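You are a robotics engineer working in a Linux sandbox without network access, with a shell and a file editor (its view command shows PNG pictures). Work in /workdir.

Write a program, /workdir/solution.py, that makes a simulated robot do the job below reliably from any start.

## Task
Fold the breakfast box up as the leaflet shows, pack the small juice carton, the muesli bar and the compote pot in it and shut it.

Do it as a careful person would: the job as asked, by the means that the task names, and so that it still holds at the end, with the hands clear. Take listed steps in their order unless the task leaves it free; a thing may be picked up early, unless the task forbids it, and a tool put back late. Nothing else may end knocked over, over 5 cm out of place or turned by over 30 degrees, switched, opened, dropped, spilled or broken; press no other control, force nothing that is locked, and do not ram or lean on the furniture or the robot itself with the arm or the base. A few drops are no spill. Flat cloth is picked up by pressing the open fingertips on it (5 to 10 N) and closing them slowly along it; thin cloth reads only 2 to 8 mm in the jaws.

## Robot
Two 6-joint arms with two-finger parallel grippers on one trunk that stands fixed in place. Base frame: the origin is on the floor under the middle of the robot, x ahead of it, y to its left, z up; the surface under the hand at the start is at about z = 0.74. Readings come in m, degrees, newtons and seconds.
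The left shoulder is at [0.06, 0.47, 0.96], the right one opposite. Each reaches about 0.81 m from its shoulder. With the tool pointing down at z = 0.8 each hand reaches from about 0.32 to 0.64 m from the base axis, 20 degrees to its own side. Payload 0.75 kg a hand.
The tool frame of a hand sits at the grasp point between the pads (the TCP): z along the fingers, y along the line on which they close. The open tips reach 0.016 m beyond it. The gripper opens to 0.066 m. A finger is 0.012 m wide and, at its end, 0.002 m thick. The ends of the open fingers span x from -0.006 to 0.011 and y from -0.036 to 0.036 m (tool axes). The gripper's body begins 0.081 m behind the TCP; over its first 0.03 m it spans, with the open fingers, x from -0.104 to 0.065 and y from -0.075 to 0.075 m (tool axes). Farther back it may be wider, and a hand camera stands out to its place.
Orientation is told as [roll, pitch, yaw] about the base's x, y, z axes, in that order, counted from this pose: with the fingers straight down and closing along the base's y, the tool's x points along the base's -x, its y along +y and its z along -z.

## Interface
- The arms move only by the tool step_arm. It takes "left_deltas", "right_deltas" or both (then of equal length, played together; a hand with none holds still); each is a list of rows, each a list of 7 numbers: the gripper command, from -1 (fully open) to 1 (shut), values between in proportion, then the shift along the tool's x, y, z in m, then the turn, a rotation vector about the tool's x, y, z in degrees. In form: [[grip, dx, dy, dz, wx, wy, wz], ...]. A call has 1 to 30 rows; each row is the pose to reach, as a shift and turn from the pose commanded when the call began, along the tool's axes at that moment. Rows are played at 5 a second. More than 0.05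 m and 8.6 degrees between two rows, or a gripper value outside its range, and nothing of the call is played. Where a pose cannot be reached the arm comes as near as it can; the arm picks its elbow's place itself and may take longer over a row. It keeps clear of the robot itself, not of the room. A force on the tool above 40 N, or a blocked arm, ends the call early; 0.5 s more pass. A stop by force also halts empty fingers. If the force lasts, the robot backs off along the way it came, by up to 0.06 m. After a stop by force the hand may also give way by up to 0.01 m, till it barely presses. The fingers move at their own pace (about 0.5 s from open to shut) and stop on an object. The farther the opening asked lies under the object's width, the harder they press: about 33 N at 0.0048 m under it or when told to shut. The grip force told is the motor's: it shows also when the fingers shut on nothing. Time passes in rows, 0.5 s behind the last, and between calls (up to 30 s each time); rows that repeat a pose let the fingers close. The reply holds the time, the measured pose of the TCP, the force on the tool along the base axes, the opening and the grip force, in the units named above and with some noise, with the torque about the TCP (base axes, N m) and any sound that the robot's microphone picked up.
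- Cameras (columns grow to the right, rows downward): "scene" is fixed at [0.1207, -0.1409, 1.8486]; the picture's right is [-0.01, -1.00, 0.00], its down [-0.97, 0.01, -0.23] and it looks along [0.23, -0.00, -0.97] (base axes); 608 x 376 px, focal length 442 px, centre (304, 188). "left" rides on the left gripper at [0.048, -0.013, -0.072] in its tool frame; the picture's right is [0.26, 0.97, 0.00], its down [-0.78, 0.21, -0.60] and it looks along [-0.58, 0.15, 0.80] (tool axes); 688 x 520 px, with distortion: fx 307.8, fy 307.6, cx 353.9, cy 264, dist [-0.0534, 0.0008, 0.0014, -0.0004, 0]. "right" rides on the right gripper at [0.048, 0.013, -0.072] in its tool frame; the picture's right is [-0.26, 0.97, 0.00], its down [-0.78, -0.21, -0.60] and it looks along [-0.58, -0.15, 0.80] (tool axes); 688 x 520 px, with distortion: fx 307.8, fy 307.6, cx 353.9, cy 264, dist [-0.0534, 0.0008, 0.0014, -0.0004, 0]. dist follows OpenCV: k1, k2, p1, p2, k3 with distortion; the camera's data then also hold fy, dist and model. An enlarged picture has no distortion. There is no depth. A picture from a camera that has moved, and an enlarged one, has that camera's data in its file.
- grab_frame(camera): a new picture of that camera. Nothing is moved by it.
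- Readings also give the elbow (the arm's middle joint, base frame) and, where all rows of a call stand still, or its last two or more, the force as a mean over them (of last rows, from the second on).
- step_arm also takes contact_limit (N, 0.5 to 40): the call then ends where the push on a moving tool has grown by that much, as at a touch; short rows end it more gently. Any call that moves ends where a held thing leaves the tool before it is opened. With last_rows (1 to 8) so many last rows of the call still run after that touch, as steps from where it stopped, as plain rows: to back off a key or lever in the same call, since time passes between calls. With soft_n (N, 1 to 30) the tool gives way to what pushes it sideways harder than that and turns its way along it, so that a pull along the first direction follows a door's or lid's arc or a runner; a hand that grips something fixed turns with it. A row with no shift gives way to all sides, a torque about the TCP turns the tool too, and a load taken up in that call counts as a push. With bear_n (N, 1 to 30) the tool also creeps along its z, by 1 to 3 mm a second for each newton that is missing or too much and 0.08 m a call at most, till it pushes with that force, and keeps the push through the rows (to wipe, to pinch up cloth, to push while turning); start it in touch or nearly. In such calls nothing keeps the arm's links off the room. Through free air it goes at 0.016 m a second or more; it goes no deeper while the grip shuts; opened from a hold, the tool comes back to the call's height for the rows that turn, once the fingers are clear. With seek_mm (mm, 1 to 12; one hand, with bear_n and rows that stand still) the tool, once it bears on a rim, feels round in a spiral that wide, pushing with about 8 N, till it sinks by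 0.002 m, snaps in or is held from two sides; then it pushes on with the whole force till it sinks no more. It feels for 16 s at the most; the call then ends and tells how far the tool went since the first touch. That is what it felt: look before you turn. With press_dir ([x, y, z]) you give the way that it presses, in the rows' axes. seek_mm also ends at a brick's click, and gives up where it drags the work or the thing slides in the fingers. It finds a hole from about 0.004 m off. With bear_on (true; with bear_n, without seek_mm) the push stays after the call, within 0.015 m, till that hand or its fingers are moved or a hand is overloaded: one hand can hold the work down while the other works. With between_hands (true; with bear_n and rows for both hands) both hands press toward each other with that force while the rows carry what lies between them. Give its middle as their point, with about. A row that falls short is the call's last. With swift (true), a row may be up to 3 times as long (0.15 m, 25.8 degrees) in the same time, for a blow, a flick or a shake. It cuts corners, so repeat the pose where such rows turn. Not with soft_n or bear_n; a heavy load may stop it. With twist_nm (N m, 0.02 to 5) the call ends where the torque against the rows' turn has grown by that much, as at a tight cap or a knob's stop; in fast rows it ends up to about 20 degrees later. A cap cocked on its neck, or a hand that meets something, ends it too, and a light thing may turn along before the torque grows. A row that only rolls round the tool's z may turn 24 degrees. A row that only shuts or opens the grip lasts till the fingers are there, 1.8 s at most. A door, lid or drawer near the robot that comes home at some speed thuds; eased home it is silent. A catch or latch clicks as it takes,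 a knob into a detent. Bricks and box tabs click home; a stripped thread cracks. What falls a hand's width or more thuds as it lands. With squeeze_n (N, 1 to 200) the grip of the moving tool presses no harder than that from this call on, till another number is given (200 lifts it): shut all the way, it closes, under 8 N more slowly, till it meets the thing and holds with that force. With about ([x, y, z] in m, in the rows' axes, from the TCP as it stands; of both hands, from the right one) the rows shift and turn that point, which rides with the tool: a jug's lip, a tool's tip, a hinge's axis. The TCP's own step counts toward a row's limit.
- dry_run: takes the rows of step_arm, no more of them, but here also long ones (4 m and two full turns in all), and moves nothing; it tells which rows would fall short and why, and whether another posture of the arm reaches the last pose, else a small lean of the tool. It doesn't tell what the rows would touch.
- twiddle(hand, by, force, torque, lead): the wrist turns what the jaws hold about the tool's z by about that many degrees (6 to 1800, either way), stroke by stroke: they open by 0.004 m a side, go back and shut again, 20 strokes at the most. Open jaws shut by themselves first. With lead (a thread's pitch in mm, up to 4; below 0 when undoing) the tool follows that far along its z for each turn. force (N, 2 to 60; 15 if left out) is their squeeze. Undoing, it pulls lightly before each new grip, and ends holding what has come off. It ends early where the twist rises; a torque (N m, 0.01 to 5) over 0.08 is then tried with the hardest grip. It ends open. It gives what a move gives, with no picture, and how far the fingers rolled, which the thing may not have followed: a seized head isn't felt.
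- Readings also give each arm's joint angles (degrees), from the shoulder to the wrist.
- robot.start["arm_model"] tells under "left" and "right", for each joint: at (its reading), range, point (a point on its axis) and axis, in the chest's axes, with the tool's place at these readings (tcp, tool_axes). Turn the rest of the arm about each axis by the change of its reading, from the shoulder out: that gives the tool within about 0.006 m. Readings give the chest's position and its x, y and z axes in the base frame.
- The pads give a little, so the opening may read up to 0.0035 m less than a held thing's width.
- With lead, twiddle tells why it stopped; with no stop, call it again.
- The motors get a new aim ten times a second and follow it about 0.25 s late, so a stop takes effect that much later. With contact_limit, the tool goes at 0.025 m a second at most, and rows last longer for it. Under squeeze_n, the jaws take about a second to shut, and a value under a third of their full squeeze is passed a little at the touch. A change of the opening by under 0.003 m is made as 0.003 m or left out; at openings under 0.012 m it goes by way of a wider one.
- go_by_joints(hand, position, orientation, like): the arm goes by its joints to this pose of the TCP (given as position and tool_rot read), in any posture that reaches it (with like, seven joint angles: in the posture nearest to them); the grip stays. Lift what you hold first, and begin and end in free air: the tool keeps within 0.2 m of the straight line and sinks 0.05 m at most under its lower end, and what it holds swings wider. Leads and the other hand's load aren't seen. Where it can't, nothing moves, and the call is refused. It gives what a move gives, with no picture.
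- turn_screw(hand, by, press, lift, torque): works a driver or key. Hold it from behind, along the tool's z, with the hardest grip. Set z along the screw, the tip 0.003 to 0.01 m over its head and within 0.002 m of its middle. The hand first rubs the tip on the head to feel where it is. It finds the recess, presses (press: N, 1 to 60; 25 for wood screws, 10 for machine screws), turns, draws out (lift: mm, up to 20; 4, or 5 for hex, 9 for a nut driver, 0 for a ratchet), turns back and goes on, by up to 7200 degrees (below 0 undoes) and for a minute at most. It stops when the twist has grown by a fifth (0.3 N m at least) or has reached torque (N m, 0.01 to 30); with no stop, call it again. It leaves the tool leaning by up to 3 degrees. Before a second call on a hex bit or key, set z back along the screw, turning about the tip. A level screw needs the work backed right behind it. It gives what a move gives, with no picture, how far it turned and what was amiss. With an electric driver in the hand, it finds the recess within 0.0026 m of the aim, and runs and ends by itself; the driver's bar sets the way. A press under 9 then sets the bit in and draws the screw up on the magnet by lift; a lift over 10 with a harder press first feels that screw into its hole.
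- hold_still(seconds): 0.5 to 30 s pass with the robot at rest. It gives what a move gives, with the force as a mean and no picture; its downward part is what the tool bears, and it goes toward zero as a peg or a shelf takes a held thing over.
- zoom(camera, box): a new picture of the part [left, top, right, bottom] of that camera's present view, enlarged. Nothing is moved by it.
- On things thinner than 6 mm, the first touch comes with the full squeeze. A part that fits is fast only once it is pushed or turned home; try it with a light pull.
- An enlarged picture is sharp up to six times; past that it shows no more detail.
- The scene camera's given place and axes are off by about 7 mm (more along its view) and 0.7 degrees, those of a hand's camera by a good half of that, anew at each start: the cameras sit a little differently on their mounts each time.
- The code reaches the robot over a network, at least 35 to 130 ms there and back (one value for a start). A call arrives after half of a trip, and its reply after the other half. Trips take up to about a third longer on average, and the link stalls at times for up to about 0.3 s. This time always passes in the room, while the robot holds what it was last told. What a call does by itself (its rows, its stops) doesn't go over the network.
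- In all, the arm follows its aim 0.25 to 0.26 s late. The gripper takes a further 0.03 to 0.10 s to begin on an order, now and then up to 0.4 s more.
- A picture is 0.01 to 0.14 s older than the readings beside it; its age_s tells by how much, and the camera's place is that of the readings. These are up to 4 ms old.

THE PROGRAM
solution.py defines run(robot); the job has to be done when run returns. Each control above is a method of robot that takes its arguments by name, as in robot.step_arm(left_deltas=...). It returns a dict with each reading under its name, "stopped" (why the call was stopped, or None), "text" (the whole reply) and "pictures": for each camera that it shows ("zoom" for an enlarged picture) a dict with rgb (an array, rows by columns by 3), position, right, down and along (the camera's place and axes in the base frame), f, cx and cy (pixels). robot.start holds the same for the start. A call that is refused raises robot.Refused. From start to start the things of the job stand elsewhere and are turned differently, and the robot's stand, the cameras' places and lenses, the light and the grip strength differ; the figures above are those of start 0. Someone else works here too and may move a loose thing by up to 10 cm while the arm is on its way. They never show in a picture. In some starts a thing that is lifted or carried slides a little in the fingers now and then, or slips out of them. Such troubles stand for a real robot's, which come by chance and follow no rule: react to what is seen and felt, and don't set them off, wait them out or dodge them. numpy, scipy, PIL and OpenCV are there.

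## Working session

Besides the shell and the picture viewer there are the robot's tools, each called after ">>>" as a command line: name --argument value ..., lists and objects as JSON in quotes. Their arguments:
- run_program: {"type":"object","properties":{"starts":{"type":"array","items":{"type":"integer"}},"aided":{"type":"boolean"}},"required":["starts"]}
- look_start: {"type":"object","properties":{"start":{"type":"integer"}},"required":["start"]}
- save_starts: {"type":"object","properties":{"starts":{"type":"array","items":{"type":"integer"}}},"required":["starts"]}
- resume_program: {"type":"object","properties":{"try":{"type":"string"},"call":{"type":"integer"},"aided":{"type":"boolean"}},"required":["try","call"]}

Start 0 reads:
time: 0.0
left_position: [0.287, -0.0176, 0.9429]
left_tool_rot: [1.0, 0.4, -0.3]
left_wrist_force: [-0.9, 0.0, 0.6]
left_torque: [0.09, 0.03, 0.02]
left_width: 0.0659
left_grasp_force: 0.1
left_joint angles: [65.0, 40.9, 0.0, 50.1, 0.0, 90.1, 64.7]
left_elbow: [0.162, 0.2509, 1.1481]
right_position: [0.3487, -0.4432, 1.0031]
right_tool_rot: [0.0, 0.8, 0.1]
right_wrist_force: [0.2, -0.1, 0.6]
right_torque: [0.0, -0.03, 0.0]
right_width: 0.0659
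right_grasp_force: 0.0
right_joint angles: [5.3, -11.3, 0.0, 113.4, 0.0, 78.7, 5.2]
right_elbow: [0.0601, -0.4699, 1.266]
chest position: [0.0002, -0.0001, 0.96]
chest axes: [[1.0, -0.0003, 0.0], [0.0003, 1.0, 0.0], [0.0, 0.0, 1.0]]
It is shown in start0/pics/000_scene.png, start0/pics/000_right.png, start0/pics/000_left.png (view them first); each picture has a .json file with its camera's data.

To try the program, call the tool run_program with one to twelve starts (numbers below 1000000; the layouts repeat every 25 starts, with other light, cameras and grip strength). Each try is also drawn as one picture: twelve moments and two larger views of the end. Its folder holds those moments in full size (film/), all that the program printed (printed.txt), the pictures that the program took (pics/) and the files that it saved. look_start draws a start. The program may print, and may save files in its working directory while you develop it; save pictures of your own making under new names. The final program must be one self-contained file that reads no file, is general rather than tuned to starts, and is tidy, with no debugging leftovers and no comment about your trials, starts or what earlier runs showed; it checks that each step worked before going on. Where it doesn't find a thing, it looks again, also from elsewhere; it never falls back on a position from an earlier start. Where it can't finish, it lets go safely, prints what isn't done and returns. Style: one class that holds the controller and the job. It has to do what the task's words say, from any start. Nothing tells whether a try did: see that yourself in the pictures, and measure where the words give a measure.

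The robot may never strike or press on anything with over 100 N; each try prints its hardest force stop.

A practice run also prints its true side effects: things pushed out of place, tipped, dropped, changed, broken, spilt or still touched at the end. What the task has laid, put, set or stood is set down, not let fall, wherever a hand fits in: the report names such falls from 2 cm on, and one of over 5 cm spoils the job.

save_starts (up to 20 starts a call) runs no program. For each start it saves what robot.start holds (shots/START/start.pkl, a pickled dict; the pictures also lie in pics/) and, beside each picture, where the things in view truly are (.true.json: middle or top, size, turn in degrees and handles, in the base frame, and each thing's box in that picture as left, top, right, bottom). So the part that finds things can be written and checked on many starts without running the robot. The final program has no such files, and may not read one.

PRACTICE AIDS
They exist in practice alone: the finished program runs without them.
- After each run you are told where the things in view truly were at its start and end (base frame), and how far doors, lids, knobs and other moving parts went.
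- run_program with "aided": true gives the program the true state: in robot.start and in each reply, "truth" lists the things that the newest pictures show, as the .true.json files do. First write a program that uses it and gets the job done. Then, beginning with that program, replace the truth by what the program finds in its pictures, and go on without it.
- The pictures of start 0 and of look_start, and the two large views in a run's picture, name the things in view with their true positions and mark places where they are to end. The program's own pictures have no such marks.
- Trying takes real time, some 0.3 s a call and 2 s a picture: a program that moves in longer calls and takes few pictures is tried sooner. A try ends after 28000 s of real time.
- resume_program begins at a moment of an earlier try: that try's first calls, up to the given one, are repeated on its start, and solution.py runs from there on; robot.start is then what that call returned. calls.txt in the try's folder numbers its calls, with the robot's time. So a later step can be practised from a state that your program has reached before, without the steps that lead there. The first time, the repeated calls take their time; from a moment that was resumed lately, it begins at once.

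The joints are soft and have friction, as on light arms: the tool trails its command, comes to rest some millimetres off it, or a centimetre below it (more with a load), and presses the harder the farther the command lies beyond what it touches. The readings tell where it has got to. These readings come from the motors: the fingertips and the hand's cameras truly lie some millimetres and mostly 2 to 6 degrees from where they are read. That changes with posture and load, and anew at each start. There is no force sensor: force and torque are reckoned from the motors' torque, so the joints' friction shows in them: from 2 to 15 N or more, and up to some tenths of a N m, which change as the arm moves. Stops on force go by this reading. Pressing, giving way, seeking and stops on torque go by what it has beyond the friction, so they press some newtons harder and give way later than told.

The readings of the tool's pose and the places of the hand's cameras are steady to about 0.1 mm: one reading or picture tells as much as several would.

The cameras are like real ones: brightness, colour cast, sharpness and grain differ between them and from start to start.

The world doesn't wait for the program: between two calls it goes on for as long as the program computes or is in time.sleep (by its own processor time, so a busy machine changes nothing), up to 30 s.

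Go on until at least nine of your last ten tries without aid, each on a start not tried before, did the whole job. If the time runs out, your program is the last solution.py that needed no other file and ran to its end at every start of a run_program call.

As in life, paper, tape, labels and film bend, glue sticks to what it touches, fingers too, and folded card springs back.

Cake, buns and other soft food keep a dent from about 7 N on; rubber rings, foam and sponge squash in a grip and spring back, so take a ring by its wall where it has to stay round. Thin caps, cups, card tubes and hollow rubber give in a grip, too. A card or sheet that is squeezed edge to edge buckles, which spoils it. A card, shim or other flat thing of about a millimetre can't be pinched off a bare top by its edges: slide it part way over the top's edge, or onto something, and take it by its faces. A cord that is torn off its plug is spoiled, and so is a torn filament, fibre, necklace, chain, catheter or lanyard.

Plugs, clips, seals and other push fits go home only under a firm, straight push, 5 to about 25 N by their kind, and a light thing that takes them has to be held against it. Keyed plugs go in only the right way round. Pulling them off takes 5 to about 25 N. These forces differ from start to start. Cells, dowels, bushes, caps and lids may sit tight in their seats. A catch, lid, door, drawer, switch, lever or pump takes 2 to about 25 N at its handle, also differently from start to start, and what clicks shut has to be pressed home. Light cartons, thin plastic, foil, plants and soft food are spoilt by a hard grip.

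```bash
cd /workdir; ls -laR . | head -50; for f in start0/pics/*.json; do echo $f; cat $f; echo; done; nproc; free -g; python3 -V
```

```text
.:
total 16
drwxr-xr-x  4 agent agent 4096 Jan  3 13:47 .
drwxr-xr-x 22 root  root  4096 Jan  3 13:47 ..
drwxr-xr-x  2 agent agent 4096 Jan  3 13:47 pics
drwxr-xr-x  3 agent agent 4096 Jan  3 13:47 start0

./pics:
total 8
drwxr-xr-x 2 agent agent 4096 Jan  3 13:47 .
drwxr-xr-x 4 agent agent 4096 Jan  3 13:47 ..

./start0:
total 12
drwxr-xr-x 3 agent agent 4096 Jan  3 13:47 .
drwxr-xr-x 4 agent agent 4096 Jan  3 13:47 ..
drwxr-xr-x 2 agent agent 4096 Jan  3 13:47 pics

./start0/pics:
total 1296
drwxr-xr-x 2 agent agent   4096 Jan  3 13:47 .
drwxr-xr-x 3 agent agent   4096 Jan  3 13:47 ..
-rw-r--r-- 1 agent agent    277 Jan  1  1970 000_left.json
-rw-r--r-- 1 agent agent 459985 Jan  1  1970 000_left.png
-rw-r--r-- 1 agent agent    278 Jan  1  1970 000_right.json
-rw-r--r-- 1 agent agent 516293 Jan  1  1970 000_right.png
-rw-r--r-- 1 agent agent    197 Jan  1  1970 000_scene.json
-rw-r--r-- 1 agent agent 322751 Jan  1  1970 000_scene.png
start0/pics/000_left.json
{"position": [0.2381, -0.0311, 1.0162], "right": [-0.2514, 0.9677, 0.0174], "down": [0.7806, 0.1921, 0.5948], "along": [0.5722, 0.1631, -0.8037], "f": 307.8, "cx": 353.9, "cy": 264.0, "fy": 307.6, "dist": [-0.0534, 0.0008, 0.0014, -0.0004, 0], "model": "radial", "age_s": 0.09}
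start0/pics/000_right.json
{"position": [0.3007, -0.4296, 1.076], "right": [0.2544, 0.9671, -0.0047], "down": [0.7836, -0.2034, 0.5869], "along": [0.5667, -0.153, -0.8096], "f": 307.8, "cx": 353.9, "cy": 264.0, "fy": 307.6, "dist": [-0.0534, 0.0008, 0.0014, -0.0004, 0], "model": "radial", "age_s": 0.095}
start0/pics/000_scene.json
{"position": [0.1207, -0.1409, 1.8486], "right": [-0.0103, -0.9999, 0.0], "down": [-0.973, 0.01, -0.2305], "along": [0.2305, -0.0024, -0.9731], "f": 441.6, "cx": 304.0, "cy": 188.0, "age_s": 0.096}
2
               total        used        free      shared  buff/cache   available
Mem:               3           0           3           0           0           3
Swap:              0           0           0
Python 3.13.15
```

View /workdir/start0/pics/000_scene.png

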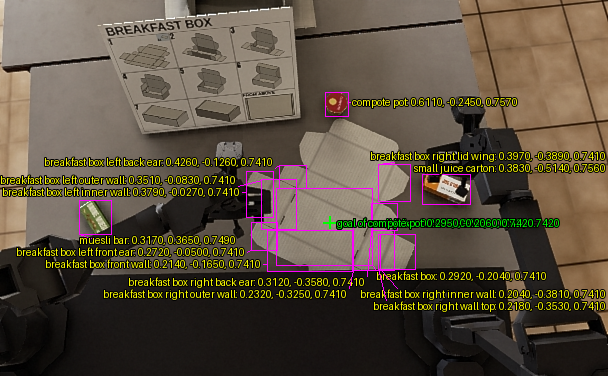

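View /workdir/start0/pics/000_right.png

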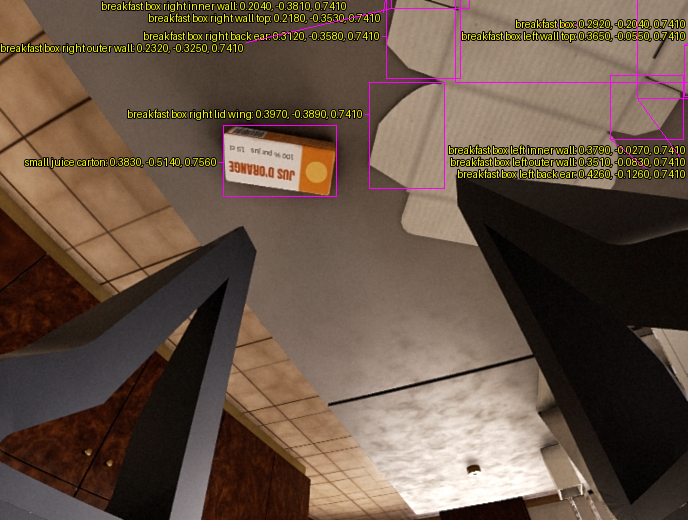

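View /workdir/start0/pics/000_left.png

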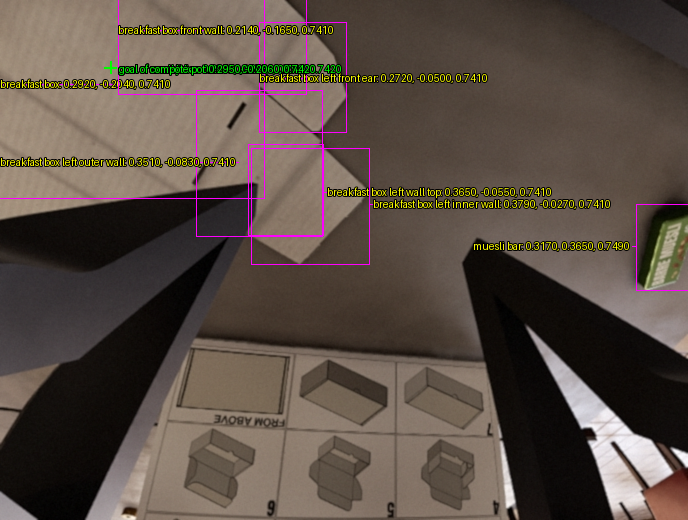

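>>> save_starts --starts '[0,1,2,3,4,5,6,7,8,9,10,11,12,13,14,15,16,17,18,19]'

```text
shots/0: start.pkl, pics/000_scene.true.json, pics/000_right.true.json, pics/000_left.true.json
shots/1: start.pkl, pics/000_scene.true.json, pics/000_right.true.json, pics/000_left.true.json
shots/2: start.pkl, pics/000_scene.true.json, pics/000_right.true.json, pics/000_left.true.json
shots/3: start.pkl, pics/000_scene.true.json, pics/000_right.true.json, pics/000_left.true.json
shots/4: start.pkl, pics/000_scene.true.json, pics/000_right.true.json, pics/000_left.true.json
shots/5: start.pkl, pics/000_scene.true.json, pics/000_right.true.json, pics/000_left.true.json
shots/6: start.pkl, pics/000_scene.true.json, pics/000_right.true.json, pics/000_left.true.json
shots/7: start.pkl, pics/000_scene.true.json, pics/000_right.true.json, pics/000_left.true.json
shots/8: start.pkl, pics/000_scene.true.json, pics/000_right.true.json, pics/000_left.true.json
shots/9: start.pkl, pics/000_scene.true.json, pics/000_right.true.json, pics/000_left.true.json
shots/10: start.pkl, pics/000_scene.true.json, pics/000_right.true.json, pics/000_left.true.json
shots/11: start.pkl, pics/000_scene.true.json, pics/000_right.true.json, pics/000_left.true.json
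shots/12: start.pkl, pics/000_scene.true.json, pics/000_right.true.json, pics/000_left.true.json
shots/13: start.pkl, pics/000_scene.true.json, pics/000_right.true.json, pics/000_left.true.json
shots/14: start.pkl, pics/000_scene.true.json, pics/000_right.true.json, pics/000_left.true.json
shots/15: start.pkl, pics/000_scene.true.json, pics/000_right.true.json, pics/000_left.true.json
shots/16: start.pkl, pics/000_scene.true.json, pics/000_right.true.json, pics/000_left.true.json
shots/17: start.pkl, pics/000_scene.true.json, pics/000_right.true.json, pics/000_left.true.json
shots/18: start.pkl, pics/000_scene.true.json, pics/000_right.true.json, pics/000_left.true.json
shots/19: start.pkl, pics/000_scene.true.json, pics/000_right.true.json, pics/000_left.true.json
```

```bash
cd /workdir; ls shots/0 shots/0/pics; cat shots/0/pics/000_scene.true.json; echo; python3 -c "
import pickle,pprint
s=pickle.load(open('shots/0/start.pkl','rb'))
for k,v in s.items():
    if k=='pictures':
        for c,p in v.items(): print(c,{a:(b if a!='rgb' else b.shape) for a,b in p.items()})
    else: print(k, pprint.pformat(v,width=200))
"; pip list 2>/dev/null
```

```text
shots/0:
pics
start.pkl

shots/0/pics:
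000_left.json
000_left.png
000_left.true.json
000_right.json
000_right.png
000_right.true.json
000_scene.json
000_scene.png
000_scene.true.json
{"time_s": 0.0, "things": [{"name": "breakfast box", "centre": [0.292, -0.204, 0.741], "size": [0.211, 0.117, 0.002], "yaw": -116.0, "tilt": 0, "foot_top_z": [0.74, 0.742], "box": [276, 188, 372, 265]}, {"name": "small juice carton", "centre": [0.383, -0.514, 0.756], "size": [0.105, 0.047, 0.033], "yaw": -114.0, "tilt": 0, "foot_top_z": [0.74, 0.773], "box": [422, 174, 470, 204]}, {"name": "breakfast box inside", "top": [0.295, -0.206, 0.742], "size": [0.172, 0.091], "yaw": -116.0}, {"name": "muesli bar", "centre": [0.317, 0.365, 0.749], "size": [0.1, 0.04, 0.018], "yaw": -145.0, "tilt": 0, "foot_top_z": [0.74, 0.758], "box": [79, 200, 111, 234]}, {"name": "compote pot", "centre": [0.611, -0.245, 0.757], "size": [0.058, 0.058, 0.035], "yaw": 164.0, "tilt": 0, "foot_top_z": [0.74, 0.775], "box": [325, 92, 348, 116]}, {"name": "breakfast box left front ear", "centre": [0.272, -0.05, 0.741], "handles": [[0.285, -0.033, 0.741]], "moves": "turns", "axis": [0.9, -0.44, 0.0], "pivot": [0.259, -0.072, 0.741], "now": -0.0, "shut_open": [90.0, 0.0], "box": [251, 222, 277, 250]}, {"name": "breakfast box left wall top", "centre": [0.365, -0.055, 0.741], "moves": "turns", "axis": [0.9, -0.44, 0.0], "pivot": [0.364, -0.057, 0.741], "now": 0.0, "shut_open": [90.0, 0.0]}, {"name": "breakfast box left inner wall", "centre": [0.379, -0.027, 0.741], "handles": [[0.388, -0.008, 0.741]], "moves": "turns", "axis": [0.9, -0.44, 0.0], "pivot": [0.366, -0.053, 0.741], "now": 0.0, "shut_open": [90.0, 0.0], "box": [246, 171, 273, 217]}, {"name": "breakfast box left outer wall", "centre": [0.351, -0.083, 0.741], "moves": "turns", "axis": [0.9, -0.44, 0.0],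 "pivot": [0.339, -0.109, 0.741], "now": 0.0, "shut_open": [90.0, 0.0], "box": [261, 179, 296, 229]}, {"name": "breakfast box front wall", "centre": [0.214, -0.165, 0.741], "moves": "turns", "axis": [0.44, 0.9, 0.0], "pivot": [0.239, -0.178, 0.741], "now": 0.0, "shut_open": [90.0, 0.0], "box": [267, 230, 352, 271]}, {"name": "breakfast box left back ear", "centre": [0.426, -0.126, 0.741], "handles": [[0.432, -0.106, 0.741]], "moves": "turns", "axis": [0.9, -0.44, 0.0], "pivot": [0.416, -0.15, 0.741], "now": 0.0, "shut_open": [90.0, 0.0], "box": [279, 165, 306, 188]}, {"name": "breakfast box right lid wing", "centre": [0.397, -0.389, 0.741], "handles": [[0.399, -0.412, 0.741]], "moves": "turns", "axis": [-0.9, 0.44, 0.0], "pivot": [0.404, -0.368, 0.741], "now": 0.0, "shut_open": [90.0, 0.0], "box": [378, 164, 410, 201]}, {"name": "breakfast box right back ear", "centre": [0.312, -0.358, 0.741], "handles": [[0.299, -0.375, 0.741]], "moves": "turns", "axis": [-0.9, 0.44, 0.0], "pivot": [0.325, -0.336, 0.741], "now": 0.0, "shut_open": [90.0, 0.0], "box": [371, 203, 397, 230]}, {"name": "breakfast box right inner wall", "centre": [0.204, -0.381, 0.741], "handles": [[0.195, -0.399, 0.741]], "moves": "turns", "axis": [-0.9, 0.44, 0.0], "pivot": [0.217, -0.355, 0.741], "now": 0.0, "shut_open": [90.0, 0.0], "box": [380, 234, 415, 269]}, {"name": "breakfast box right wall top", "centre": [0.218, -0.353, 0.741], "moves": "turns", "axis": [-0.9, 0.44, 0.0], "pivot": [0.219, -0.351, 0.741], "now": 0.0, "shut_open": [90.0, 0.0], "box": [378, 234, 394, 269]}, {"name": "breakfast box right outer wall", "centre": [0.232, -0.325, 0.741], "moves": "turns", "axis": [-0.9, 0.44, 0.0], "pivot": [0.245, -0.299, 0.741], "now": 0.0, "shut_open": [90.0, 0.0], "box": [353, 223, 394, 270]}]}
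stopped None
text ('time: 0.0\n'
 'left_position: [0.287, -0.0176, 0.9429]\n'
 'left_tool_rot: [1.0, 0.4, -0.3]\n'
 'left_wrist_force: [-0.9, 0.0, 0.6]\n'
 'left_torque: [0.09, 0.03, 0.02]\n'
 'left_width: 0.0659\n'
 'left_grasp_force: 0.1\n'
 'left_joint angles: [65.0, 40.9, 0.0, 50.1, 0.0, 90.1, 64.7]\n'
 'left_elbow: [0.162, 0.2509, 1.1481]\n'
 'right_position: [0.3487, -0.4432, 1.0031]\n'
 'right_tool_rot: [0.0, 0.8, 0.1]\n'
 'right_wrist_force: [0.2, -0.1, 0.6]\n'
 'right_torque: [0.0, -0.03, 0.0]\n'
 'right_width: 0.0659\n'
 'right_grasp_force: 0.0\n'
 'right_joint angles: [5.3, -11.3, 0.0, 113.4, 0.0, 78.7, 5.2]\n'
 'right_elbow: [0.0601, -0.4699, 1.266]\n'
 'chest position: [0.0002, -0.0001, 0.96]\n'
 'chest axes: [[1.0, -0.0003, 0.0], [0.0003, 1.0, 0.0], [0.0, 0.0, 1.0]]')
time 0.0
left_position [0.287, -0.0176, 0.9429]
left_tool_rot [1.0, 0.4, -0.3]
left_wrist_force [-0.9, 0.0, 0.6]
left_torque [0.09, 0.03, 0.02]
left_width 0.0659
left_grasp_force 0.1
left_joint angles [65.0, 40.9, 0.0, 50.1, 0.0, 90.1, 64.7]
left_elbow [0.162, 0.2509, 1.1481]
right_position [0.3487, -0.4432, 1.0031]
right_tool_rot [0.0, 0.8, 0.1]
right_wrist_force [0.2, -0.1, 0.6]
right_torque [0.0, -0.03, 0.0]
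right_width 0.0659
right_grasp_force 0.0
right_joint angles [5.3, -11.3, 0.0, 113.4, 0.0, 78.7, 5.2]
right_elbow [0.0601, -0.4699, 1.266]
chest position [0.0002, -0.0001, 0.96]
chest axes [[1.0, -0.0003, 0.0], [0.0003, 1.0, 0.0], [0.0, 0.0, 1.0]]
scene {'position': array([ 0.1207, -0.1409,  1.8486]), 'right': array([-0.0103, -0.9999,  0.    ]), 'down': array([-0.973 ,  0.01  , -0.2305]), 'along': array([ 0.2305, -0.0024, -0.9731]), 'f': 441.6, 'cx': 304.0, 'cy': 188.0, 'age_s': 0.096, 'rgb': (376, 608, 3)}
right {'position': array([ 0.3007, -0.4296,  1.076 ]), 'right': array([ 0.2544,  0.9671, -0.0047]), 'down': array([ 0.7836, -0.2034,  0.5869]), 'along': array([ 0.5667, -0.153 , -0.8096]), 'f': 307.8, 'cx': 353.9, 'cy': 264.0, 'fy': 307.6, 'dist': array([-0.0534,  0.0008,  0.0014, -0.0004,  0.    ]), 'model': 'radial', 'age_s': 0.095, 'rgb': (520, 688, 3)}
left {'position': array([ 0.2381, -0.0311,  1.0162]), 'right': array([-0.2514,  0.9677,  0.0174]), 'down': array([0.7806, 0.1921, 0.5948]), 'along': array([ 0.5722,  0.1631, -0.8037]), 'f': 307.8, 'cx': 353.9, 'cy': 264.0, 'fy': 307.6, 'dist': array([-0.0534,  0.0008,  0.0014, -0.0004,  0.    ]), 'model': 'radial', 'age_s': 0.09, 'rgb': (520, 688, 3)}
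arm_model {'left': {'at': [65.03, 40.88, 0.0, 50.12, -0.01, 90.07, 64.72],
          'axis': [[0.0, 0.0, -1.0], [0.9066, 0.4221, 0.0], [0.0, 0.0, 0.0], [0.9066, 0.4221, 0.0], [-0.422, 0.9064, 0.0175], [0.9066, 0.4221, 0.0001], [0.0078, -0.0169, 0.9998]],
          'point': [[0.06, 0.47, -0.0481], [0.06, 0.47, 0.0], [0.06, 0.47, 0.0], [0.1619, 0.2512, 0.1879], [0.2463, 0.0699, 0.1844], [0.2885, -0.0207, 0.1826], [0.2877, -0.019, 0.0779]],
          'range': [[-175.0, 175.0], [-104.0, 70.0], [0.0, 0.0], [2.0, 178.0], [-175.0, 175.0], [-105.0, 126.0], [-175.0, 175.0]],
          'slides': [False, False, False, False, False, False, False],
          'tcp': [0.287, -0.0174, -0.0171],
          'tool_axes': [[-1.0, 0.0046, 0.007], [0.0047, 0.9998, 0.0169], [-0.007, 0.0169, -0.9998]]},
 'right': {'at': [5.34, -11.28, 0.0, 113.44, 0.03, 78.65, 5.19],
           'axis': [[0.0, 0.0, 1.0], [-0.093, 0.9957, 0.0], [0.0, 0.0, 0.0], [-0.093, 0.9957, 0.0], [0.9733, 0.091, -0.2106], [-0.0929, 0.9957, 0.0005], [-0.0142, -0.0008, -0.9999]],
           'point': [[0.06, -0.47, -0.048], [0.06, -0.47, 0.0], [0.06, -0.47, 0.0], [0.0597, -0.47, 0.3059], [0.2544, -0.4518, 0.2637], [0.3517, -0.4427, 0.2427], [0.3502, -0.4428, 0.1379]],
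           'range': [[-175.0, 175.0], [-104.0, 70.0], [0.0, 0.0], [2.0, 178.0], [-175.0, 175.0], [-105.0, 126.0], [-175.0, 175.0]],
           'slides': [False, False, False, False, False, False, False],
           'tcp': [0.349, -0.4429, 0.0429],
           'tool_axes': [[-0.9999, -0.0016, 0.0134], [-0.0016, 1.0, -0.0008], [-0.0134, -0.0008, -0.9999]]}}
```

>>> save_starts --starts '[20,21,22,23,24]'

```text
shots/20: start.pkl, pics/000_scene.true.json, pics/000_right.true.json, pics/000_left.true.json
shots/21: start.pkl, pics/000_scene.true.json, pics/000_right.true.json, pics/000_left.true.json
shots/22: start.pkl, pics/000_scene.true.json, pics/000_right.true.json, pics/000_left.true.json
shots/23: start.pkl, pics/000_scene.true.json, pics/000_right.true.json, pics/000_left.true.json
shots/24: start.pkl, pics/000_scene.true.json, pics/000_right.true.json, pics/000_left.true.json
```

```bash
cd /workdir; mkdir -p dev; cat > dev/montage.py <<'E'
import cv2,numpy as np,sys
def montage(ims,cols):
    h=max(i.shape[0] for i in ims); w=max(i.shape[1] for i in ims)
    rows=(len(ims)+cols-1)//cols
    M=np.zeros((rows*h,cols*w,3),np.uint8)
    for k,i in enumerate(ims):
        r,c=divmod(k,cols); M[r*h:r*h+i.shape[0],c*w:c*w+i.shape[1]]=i
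    return M
E
python3 -c "
import sys; sys.path.insert(0,'dev')
from montage import *
import pickle
for b,rng in enumerate([range(0,9),range(9,18),range(18,25)]):
    ims=[]
    for s in rng:
        p=pickle.load(open(f'shots/{s}/start.pkl','rb'))['pictures']['scene']['rgb'][:,:,::-1].copy()
        cv2.putText(p,str(s),(5,25),0,1,(0,255,255),2); ims.append(p)
    cv2.imwrite(f'dev/m{b}.png',montage(ims,3))
"
python3 - <<'E'
import json,pickle
for s in range(25):
    t=json.load(open(f'/workdir/shots/{s}/pics/000_scene.true.json'))['things']
    st=pickle.load(open(f'/workdir/shots/{s}/start.pkl','rb'))
    d={x['name']:x for x in t}
    print(s, st['chest position'], st['left_position'],st['right_position'])
    for n in ['breakfast box','breakfast box inside','small juice carton','muesli bar','compote pot']:
        if n in d: print('   ',n,d[n].get('centre',d[n].get('top')),d[n]['size'],d[n]['yaw'])
    print('    other',[n for n in d if not n.startswith('breakfast') and n not in ['small juice carton','muesli bar','compote pot']])
E
```

```text
0 [0.0002, -0.0001, 0.96] [0.287, -0.0176, 0.9429] [0.3487, -0.4432, 1.0031]
    breakfast box [0.292, -0.204, 0.741] [0.211, 0.117, 0.002] -116.0
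    breakfast box inside [0.295, -0.206, 0.742] [0.172, 0.091] -116.0
    small juice carton [0.383, -0.514, 0.756] [0.105, 0.047, 0.033] -114.0
    muesli bar [0.317, 0.365, 0.749] [0.1, 0.04, 0.018] -145.0
    compote pot [0.611, -0.245, 0.757] [0.058, 0.058, 0.035] 164.0
    other []
1 [0.0, 0.0002, 0.9598] [0.3398, 0.0959, 1.0388] [0.3629, -0.2061, 1.0515]
    breakfast box [0.264, -0.081, 0.741] [0.211, 0.117, 0.002] -113.0
    breakfast box inside [0.268, -0.082, 0.742] [0.172, 0.091] -113.0
    small juice carton [0.453, -0.298, 0.758] [0.105, 0.047, 0.033] 171.0
    muesli bar [0.465, 0.386, 0.749] [0.1, 0.04, 0.018] 132.0
    compote pot [0.597, -0.319, 0.757] [0.058, 0.058, 0.035] 18.0
    other []
2 [-0.0, -0.0001, 0.9601] [0.3214, 0.1461, 1.0185] [0.273, -0.0933, 1.0694]
    breakfast box [0.319, 0.108, 0.741] [0.211, 0.117, 0.002] -57.0
    breakfast box inside [0.323, 0.11, 0.742] [0.172, 0.091] -57.0
    small juice carton [0.495, -0.398, 0.756] [0.105, 0.047, 0.033] 71.0
    muesli bar [0.489, 0.377, 0.75] [0.1, 0.04, 0.018] -97.0
    compote pot [0.537, -0.215, 0.757] [0.058, 0.058, 0.035] 0.0
    other []
3 [0.0, 0.0001, 0.9601] [0.3528, 0.0054, 0.9968] [0.387, -0.4243, 1.0502]
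    breakfast box [0.294, -0.183, 0.741] [0.211, 0.117, 0.002] -82.0
    breakfast box inside [0.298, -0.183, 0.742] [0.172, 0.091] -82.0
    small juice carton [0.502, -0.345, 0.758] [0.105, 0.047, 0.033] 143.0
    muesli bar [0.627, 0.169, 0.749] [0.1, 0.04, 0.018] 22.0
    compote pot [0.626, -0.331, 0.757] [0.058, 0.058, 0.035] -154.0
    other []
4 [-0.0001, -0.0001, 0.9601] [0.3259, 0.1363, 1.0383] [0.2778, -0.0755, 0.9447]
    breakfast box [0.335, 0.022, 0.741] [0.211, 0.117, 0.002] -89.0
    breakfast box inside [0.339, 0.023, 0.742] [0.172, 0.091] -89.0
    small juice carton [0.486, -0.244, 0.756] [0.105, 0.047, 0.033] 17.0
    muesli bar [0.469, 0.465, 0.749] [0.1, 0.04, 0.018] 146.0
    compote pot [0.57, -0.087, 0.759] [0.058, 0.058, 0.035] -17.0
    other []
5 [0.0, 0.0, 0.96] [0.3264, 0.1332, 1.0079] [0.3145, -0.1597, 1.0406]
    breakfast box [0.3, 0.032, 0.741] [0.211, 0.117, 0.002] -90.0
    breakfast box inside [0.304, 0.032, 0.742] [0.172, 0.091] -90.0
    small juice carton [0.351, -0.252, 0.756] [0.105, 0.047, 0.033] -28.0
    muesli bar [0.462, 0.355, 0.749] [0.1, 0.04, 0.018] -30.0
    compote pot [0.572, -0.231, 0.757] [0.058, 0.058, 0.035] -72.0
    other []
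6 [0.0001, 0.0, 0.9601] [0.2871, 0.0265, 1.0723] [0.4016, -0.4164, 0.99]
    breakfast box [0.354, -0.154, 0.741] [0.211, 0.117, 0.002] -63.0
    breakfast box inside [0.358, -0.152, 0.742] [0.172, 0.091] -63.0
    small juice carton [0.335, -0.385, 0.756] [0.105, 0.047, 0.033] 165.0
    muesli bar [0.554, 0.322, 0.749] [0.1, 0.04, 0.018] -81.0
    compote pot [0.743, -0.317, 0.757] [0.058, 0.058, 0.035] 107.0
    other []
7 [-0.0001, 0.0001, 0.9602] [0.3436, 0.0774, 1.0199] [0.4003, -0.2966, 0.9861]
    breakfast box [0.323, -0.032, 0.741] [0.211, 0.117, 0.002] -117.0
    breakfast box inside [0.327, -0.033, 0.742] [0.172, 0.091] -117.0
    small juice carton [0.563, -0.274, 0.756] [0.105, 0.047, 0.033] 167.0
    muesli bar [0.463, 0.267, 0.749] [0.1, 0.04, 0.018] -42.0
    compote pot [0.67, -0.429, 0.757] [0.058, 0.058, 0.035] -180.0
    other []
8 [0.0, -0.0, 0.9601] [0.2879, 0.0088, 1.0675] [0.3234, -0.303, 1.0508]
    breakfast box [0.269, -0.105, 0.741] [0.211, 0.117, 0.002] -74.0
    breakfast box inside [0.272, -0.104, 0.742] [0.172, 0.091] -74.0
    small juice carton [0.612, -0.299, 0.756] [0.105, 0.047, 0.033] 104.0
    muesli bar [0.388, 0.269, 0.749] [0.1, 0.04, 0.018] -109.0
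    compote pot [0.403, -0.304, 0.758] [0.058, 0.058, 0.035] -133.0
    other []
9 [0.0, -0.0, 0.96] [0.2859, -0.0242, 0.9424] [0.3041, -0.3878, 1.0366]
    breakfast box [0.387, -0.212, 0.741] [0.211, 0.117, 0.002] -123.0
    breakfast box inside [0.39, -0.214, 0.742] [0.172, 0.091] -123.0
    small juice carton [0.415, -0.454, 0.758] [0.105, 0.047, 0.033] 42.0
    muesli bar [0.445, 0.283, 0.749] [0.1, 0.04, 0.018] 50.0
    compote pot [0.567, -0.319, 0.759] [0.058, 0.058, 0.035] -83.0
    other []
10 [0.0002, 0.0001, 0.96] [0.4403, 0.2623, 0.9846] [0.3499, -0.6875, 1.0122]
    breakfast box [0.277, 0.073, 0.741] [0.211, 0.117, 0.002] -76.0
    breakfast box inside [0.281, 0.074, 0.742] [0.172, 0.091] -76.0
    small juice carton [0.581, -0.082, 0.756] [0.105, 0.047, 0.033] -20.0
    muesli bar [0.334, 0.384, 0.749] [0.1, 0.04, 0.018] -160.0
    compote pot [0.579, -0.272, 0.757] [0.058, 0.058, 0.035] -10.0
    other ['leaflet']
11 [0.0001, 0.0002, 0.9601] [0.3329, 0.1177, 1.0331] [0.3938, -0.1337, 0.9738]
    breakfast box [0.369, 0.012, 0.741] [0.211, 0.117, 0.002] -58.0
    breakfast box inside [0.372, 0.014, 0.742] [0.172, 0.091] -58.0
    small juice carton [0.333, -0.324, 0.756] [0.105, 0.047, 0.033] -178.0
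    muesli bar [0.46, 0.474, 0.749] [0.1, 0.04, 0.018] -7.0
    compote pot [0.57, -0.231, 0.757] [0.058, 0.058, 0.035] -2.0
    other []
12 [-0.0001, 0.0, 0.9599] [0.2876, -0.008, 1.0012] [0.2831, -0.3828, 1.0643]
    breakfast box [0.276, -0.142, 0.741] [0.211, 0.117, 0.002] -125.0
    breakfast box inside [0.279, -0.145, 0.742] [0.172, 0.091] -125.0
    small juice carton [0.281, -0.406, 0.756] [0.105, 0.047, 0.033] 172.0
    muesli bar [0.434, 0.272, 0.749] [0.1, 0.04, 0.018] -119.0
    compote pot [0.42, -0.362, 0.759] [0.058, 0.058, 0.035] 168.0
    other []
13 [-0.0001, 0.0001, 0.9601] [0.3253, 0.1373, 1.0204] [0.3665, -0.1973, 0.967]
    breakfast box [0.252, -0.005, 0.741] [0.211, 0.117, 0.002] -120.0
    breakfast box inside [0.255, -0.007, 0.742] [0.172, 0.091] -120.0
    small juice carton [0.6, -0.286, 0.756] [0.105, 0.047, 0.033] -121.0
    muesli bar [0.463, 0.339, 0.749] [0.1, 0.04, 0.018] 82.0
    compote pot [0.464, -0.227, 0.759] [0.058, 0.058, 0.035] 115.0
    other []
14 [0.0, -0.0, 0.9601] [0.3174, 0.1546, 1.0667] [0.2735, -0.0913, 1.0654]
    breakfast box [0.292, 0.058, 0.741] [0.211, 0.117, 0.002] -88.0
    breakfast box inside [0.296, 0.058, 0.742] [0.172, 0.091] -88.0
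    small juice carton [0.486, -0.257, 0.756] [0.105, 0.047, 0.033] 114.0
    muesli bar [0.459, 0.269, 0.749] [0.1, 0.04, 0.018] 77.0
    compote pot [0.666, -0.156, 0.757] [0.058, 0.058, 0.035] 39.0
    other []
15 [-0.0, -0.0, 0.9602] [0.2869, 0.0266, 1.0729] [0.3479, -0.23, 1.0082]
    breakfast box [0.339, -0.068, 0.741] [0.211, 0.117, 0.002] -60.0
    breakfast box inside [0.342, -0.066, 0.742] [0.172, 0.091] -60.0
    small juice carton [0.495, -0.282, 0.758] [0.105, 0.047, 0.033] 179.0
    muesli bar [0.54, 0.161, 0.751] [0.1, 0.04, 0.018] 47.0
    compote pot [0.528, -0.396, 0.757] [0.058, 0.058, 0.035] -110.0
    other []
16 [-0.0002, 0.0001, 0.96] [0.2862, 0.0303, 1.0583] [0.3906, -0.2436, 1.0549]
    breakfast box [0.296, -0.071, 0.741] [0.211, 0.117, 0.002] -130.0
    breakfast box inside [0.299, -0.074, 0.742] [0.172, 0.091] -130.0
    small juice carton [0.354, -0.313, 0.758] [0.105, 0.047, 0.033] 31.0
    muesli bar [0.561, 0.36, 0.749] [0.1, 0.04, 0.018] 50.0
    compote pot [0.479, -0.376, 0.757] [0.058, 0.058, 0.035] -147.0
    other []
17 [-0.0001, -0.0002, 0.96] [0.3525, 0.0153, 1.0179] [0.3123, -0.3339, 1.0456]
    breakfast box [0.397, -0.203, 0.741] [0.211, 0.117, 0.002] -127.0
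    breakfast box inside [0.4, -0.206, 0.742] [0.172, 0.091] -127.0
    small juice carton [0.364, -0.395, 0.758] [0.105, 0.047, 0.033] 166.0
    muesli bar [0.434, 0.274, 0.749] [0.1, 0.04, 0.018] -38.0
    compote pot [0.698, -0.245, 0.757] [0.058, 0.058, 0.035] -100.0
    other []
18 [0.0, -0.0001, 0.9601] [0.3293, 0.1271, 1.0003] [0.3183, -0.1522, 1.066]
    breakfast box [0.323, -0.047, 0.741] [0.211, 0.117, 0.002] -84.0
    breakfast box inside [0.327, -0.047, 0.742] [0.172, 0.091] -84.0
    small juice carton [0.453, -0.272, 0.756] [0.105, 0.047, 0.033] -70.0
    muesli bar [0.536, 0.3, 0.749] [0.1, 0.04, 0.018] 127.0
    compote pot [0.561, -0.174, 0.759] [0.058, 0.058, 0.035] 177.0
    other []
19 [0.0001, -0.0, 0.96] [0.4747, 0.306, 0.9669] [0.3314, -0.1185, 0.9979]
    breakfast box [0.299, 0.045, 0.741] [0.211, 0.117, 0.002] -53.0
    breakfast box inside [0.302, 0.047, 0.742] [0.172, 0.091] -53.0
    small juice carton [0.403, -0.259, 0.756] [0.105, 0.047, 0.033] 134.0
    muesli bar [0.454, 0.517, 0.749] [0.1, 0.04, 0.018] 108.0
    compote pot [0.549, -0.133, 0.757] [0.058, 0.058, 0.035] -51.0
    other []
20 [-0.0, 0.0001, 0.9599] [0.3494, 0.0423, 1.012] [0.3726, -0.3474, 0.9766]
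    breakfast box [0.35, -0.121, 0.741] [0.211, 0.117, 0.002] -57.0
    breakfast box inside [0.353, -0.119, 0.742] [0.172, 0.091] -57.0
    small juice carton [0.498, -0.35, 0.758] [0.105, 0.047, 0.033] 98.0
    muesli bar [0.542, 0.347, 0.749] [0.1, 0.04, 0.018] -70.0
    compote pot [0.601, -0.342, 0.757] [0.058, 0.058, 0.035] -93.0
    other []
21 [0.0, 0.0, 0.9599] [0.2883, -0.0066, 1.0455] [0.4026, -0.4105, 1.0577]
    breakfast box [0.32, -0.174, 0.741] [0.211, 0.117, 0.002] -100.0
    breakfast box inside [0.324, -0.175, 0.742] [0.172, 0.091] -100.0
    small juice carton [0.42, -0.413, 0.756] [0.105, 0.047, 0.033] 152.0
    muesli bar [0.582, 0.266, 0.749] [0.1, 0.04, 0.018] 102.0
    compote pot [0.477, -0.289, 0.759] [0.058, 0.058, 0.035] 70.0
    other []
22 [-0.0, -0.0, 0.96] [0.3782, 0.1744, 0.9971] [0.2772, -0.0784, 1.0536]
    breakfast box [0.32, 0.07, 0.741] [0.211, 0.117, 0.002] -69.0
    breakfast box inside [0.324, 0.072, 0.742] [0.172, 0.091] -69.0
    small juice carton [0.461, -0.308, 0.756] [0.105, 0.047, 0.033] 28.0
    muesli bar [0.457, 0.353, 0.749] [0.1, 0.04, 0.018] -63.0
    compote pot [0.523, -0.175, 0.757] [0.058, 0.058, 0.035] 175.0
    other []
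23 [-0.0001, 0.0, 0.96] [0.3451, 0.0708, 1.0186] [0.3891, -0.3604, 1.0687]
    breakfast box [0.289, -0.022, 0.741] [0.211, 0.117, 0.002] -90.0
    breakfast box inside [0.293, -0.022, 0.742] [0.172, 0.091] -90.0
    small juice carton [0.425, -0.41, 0.756] [0.105, 0.047, 0.033] -33.0
    muesli bar [0.421, 0.18, 0.749] [0.1, 0.04, 0.018] 179.0
    compote pot [0.422, -0.3, 0.757] [0.058, 0.058, 0.035] 109.0
    other []
24 [0.0001, -0.0001, 0.9599] [0.3412, 0.0865, 1.0139] [0.367, -0.2654, 0.9986]
    breakfast box [0.285, 0.024, 0.741] [0.211, 0.117, 0.002] -125.0
    breakfast box inside [0.289, 0.022, 0.742] [0.172, 0.091] -125.0
    small juice carton [0.486, -0.401, 0.756] [0.105, 0.047, 0.033] 34.0
    muesli bar [0.385, 0.25, 0.75] [0.1, 0.04, 0.018] -44.0
    compote pot [0.589, -0.289, 0.757] [0.058, 0.058, 0.035] 12.0
    other []
```

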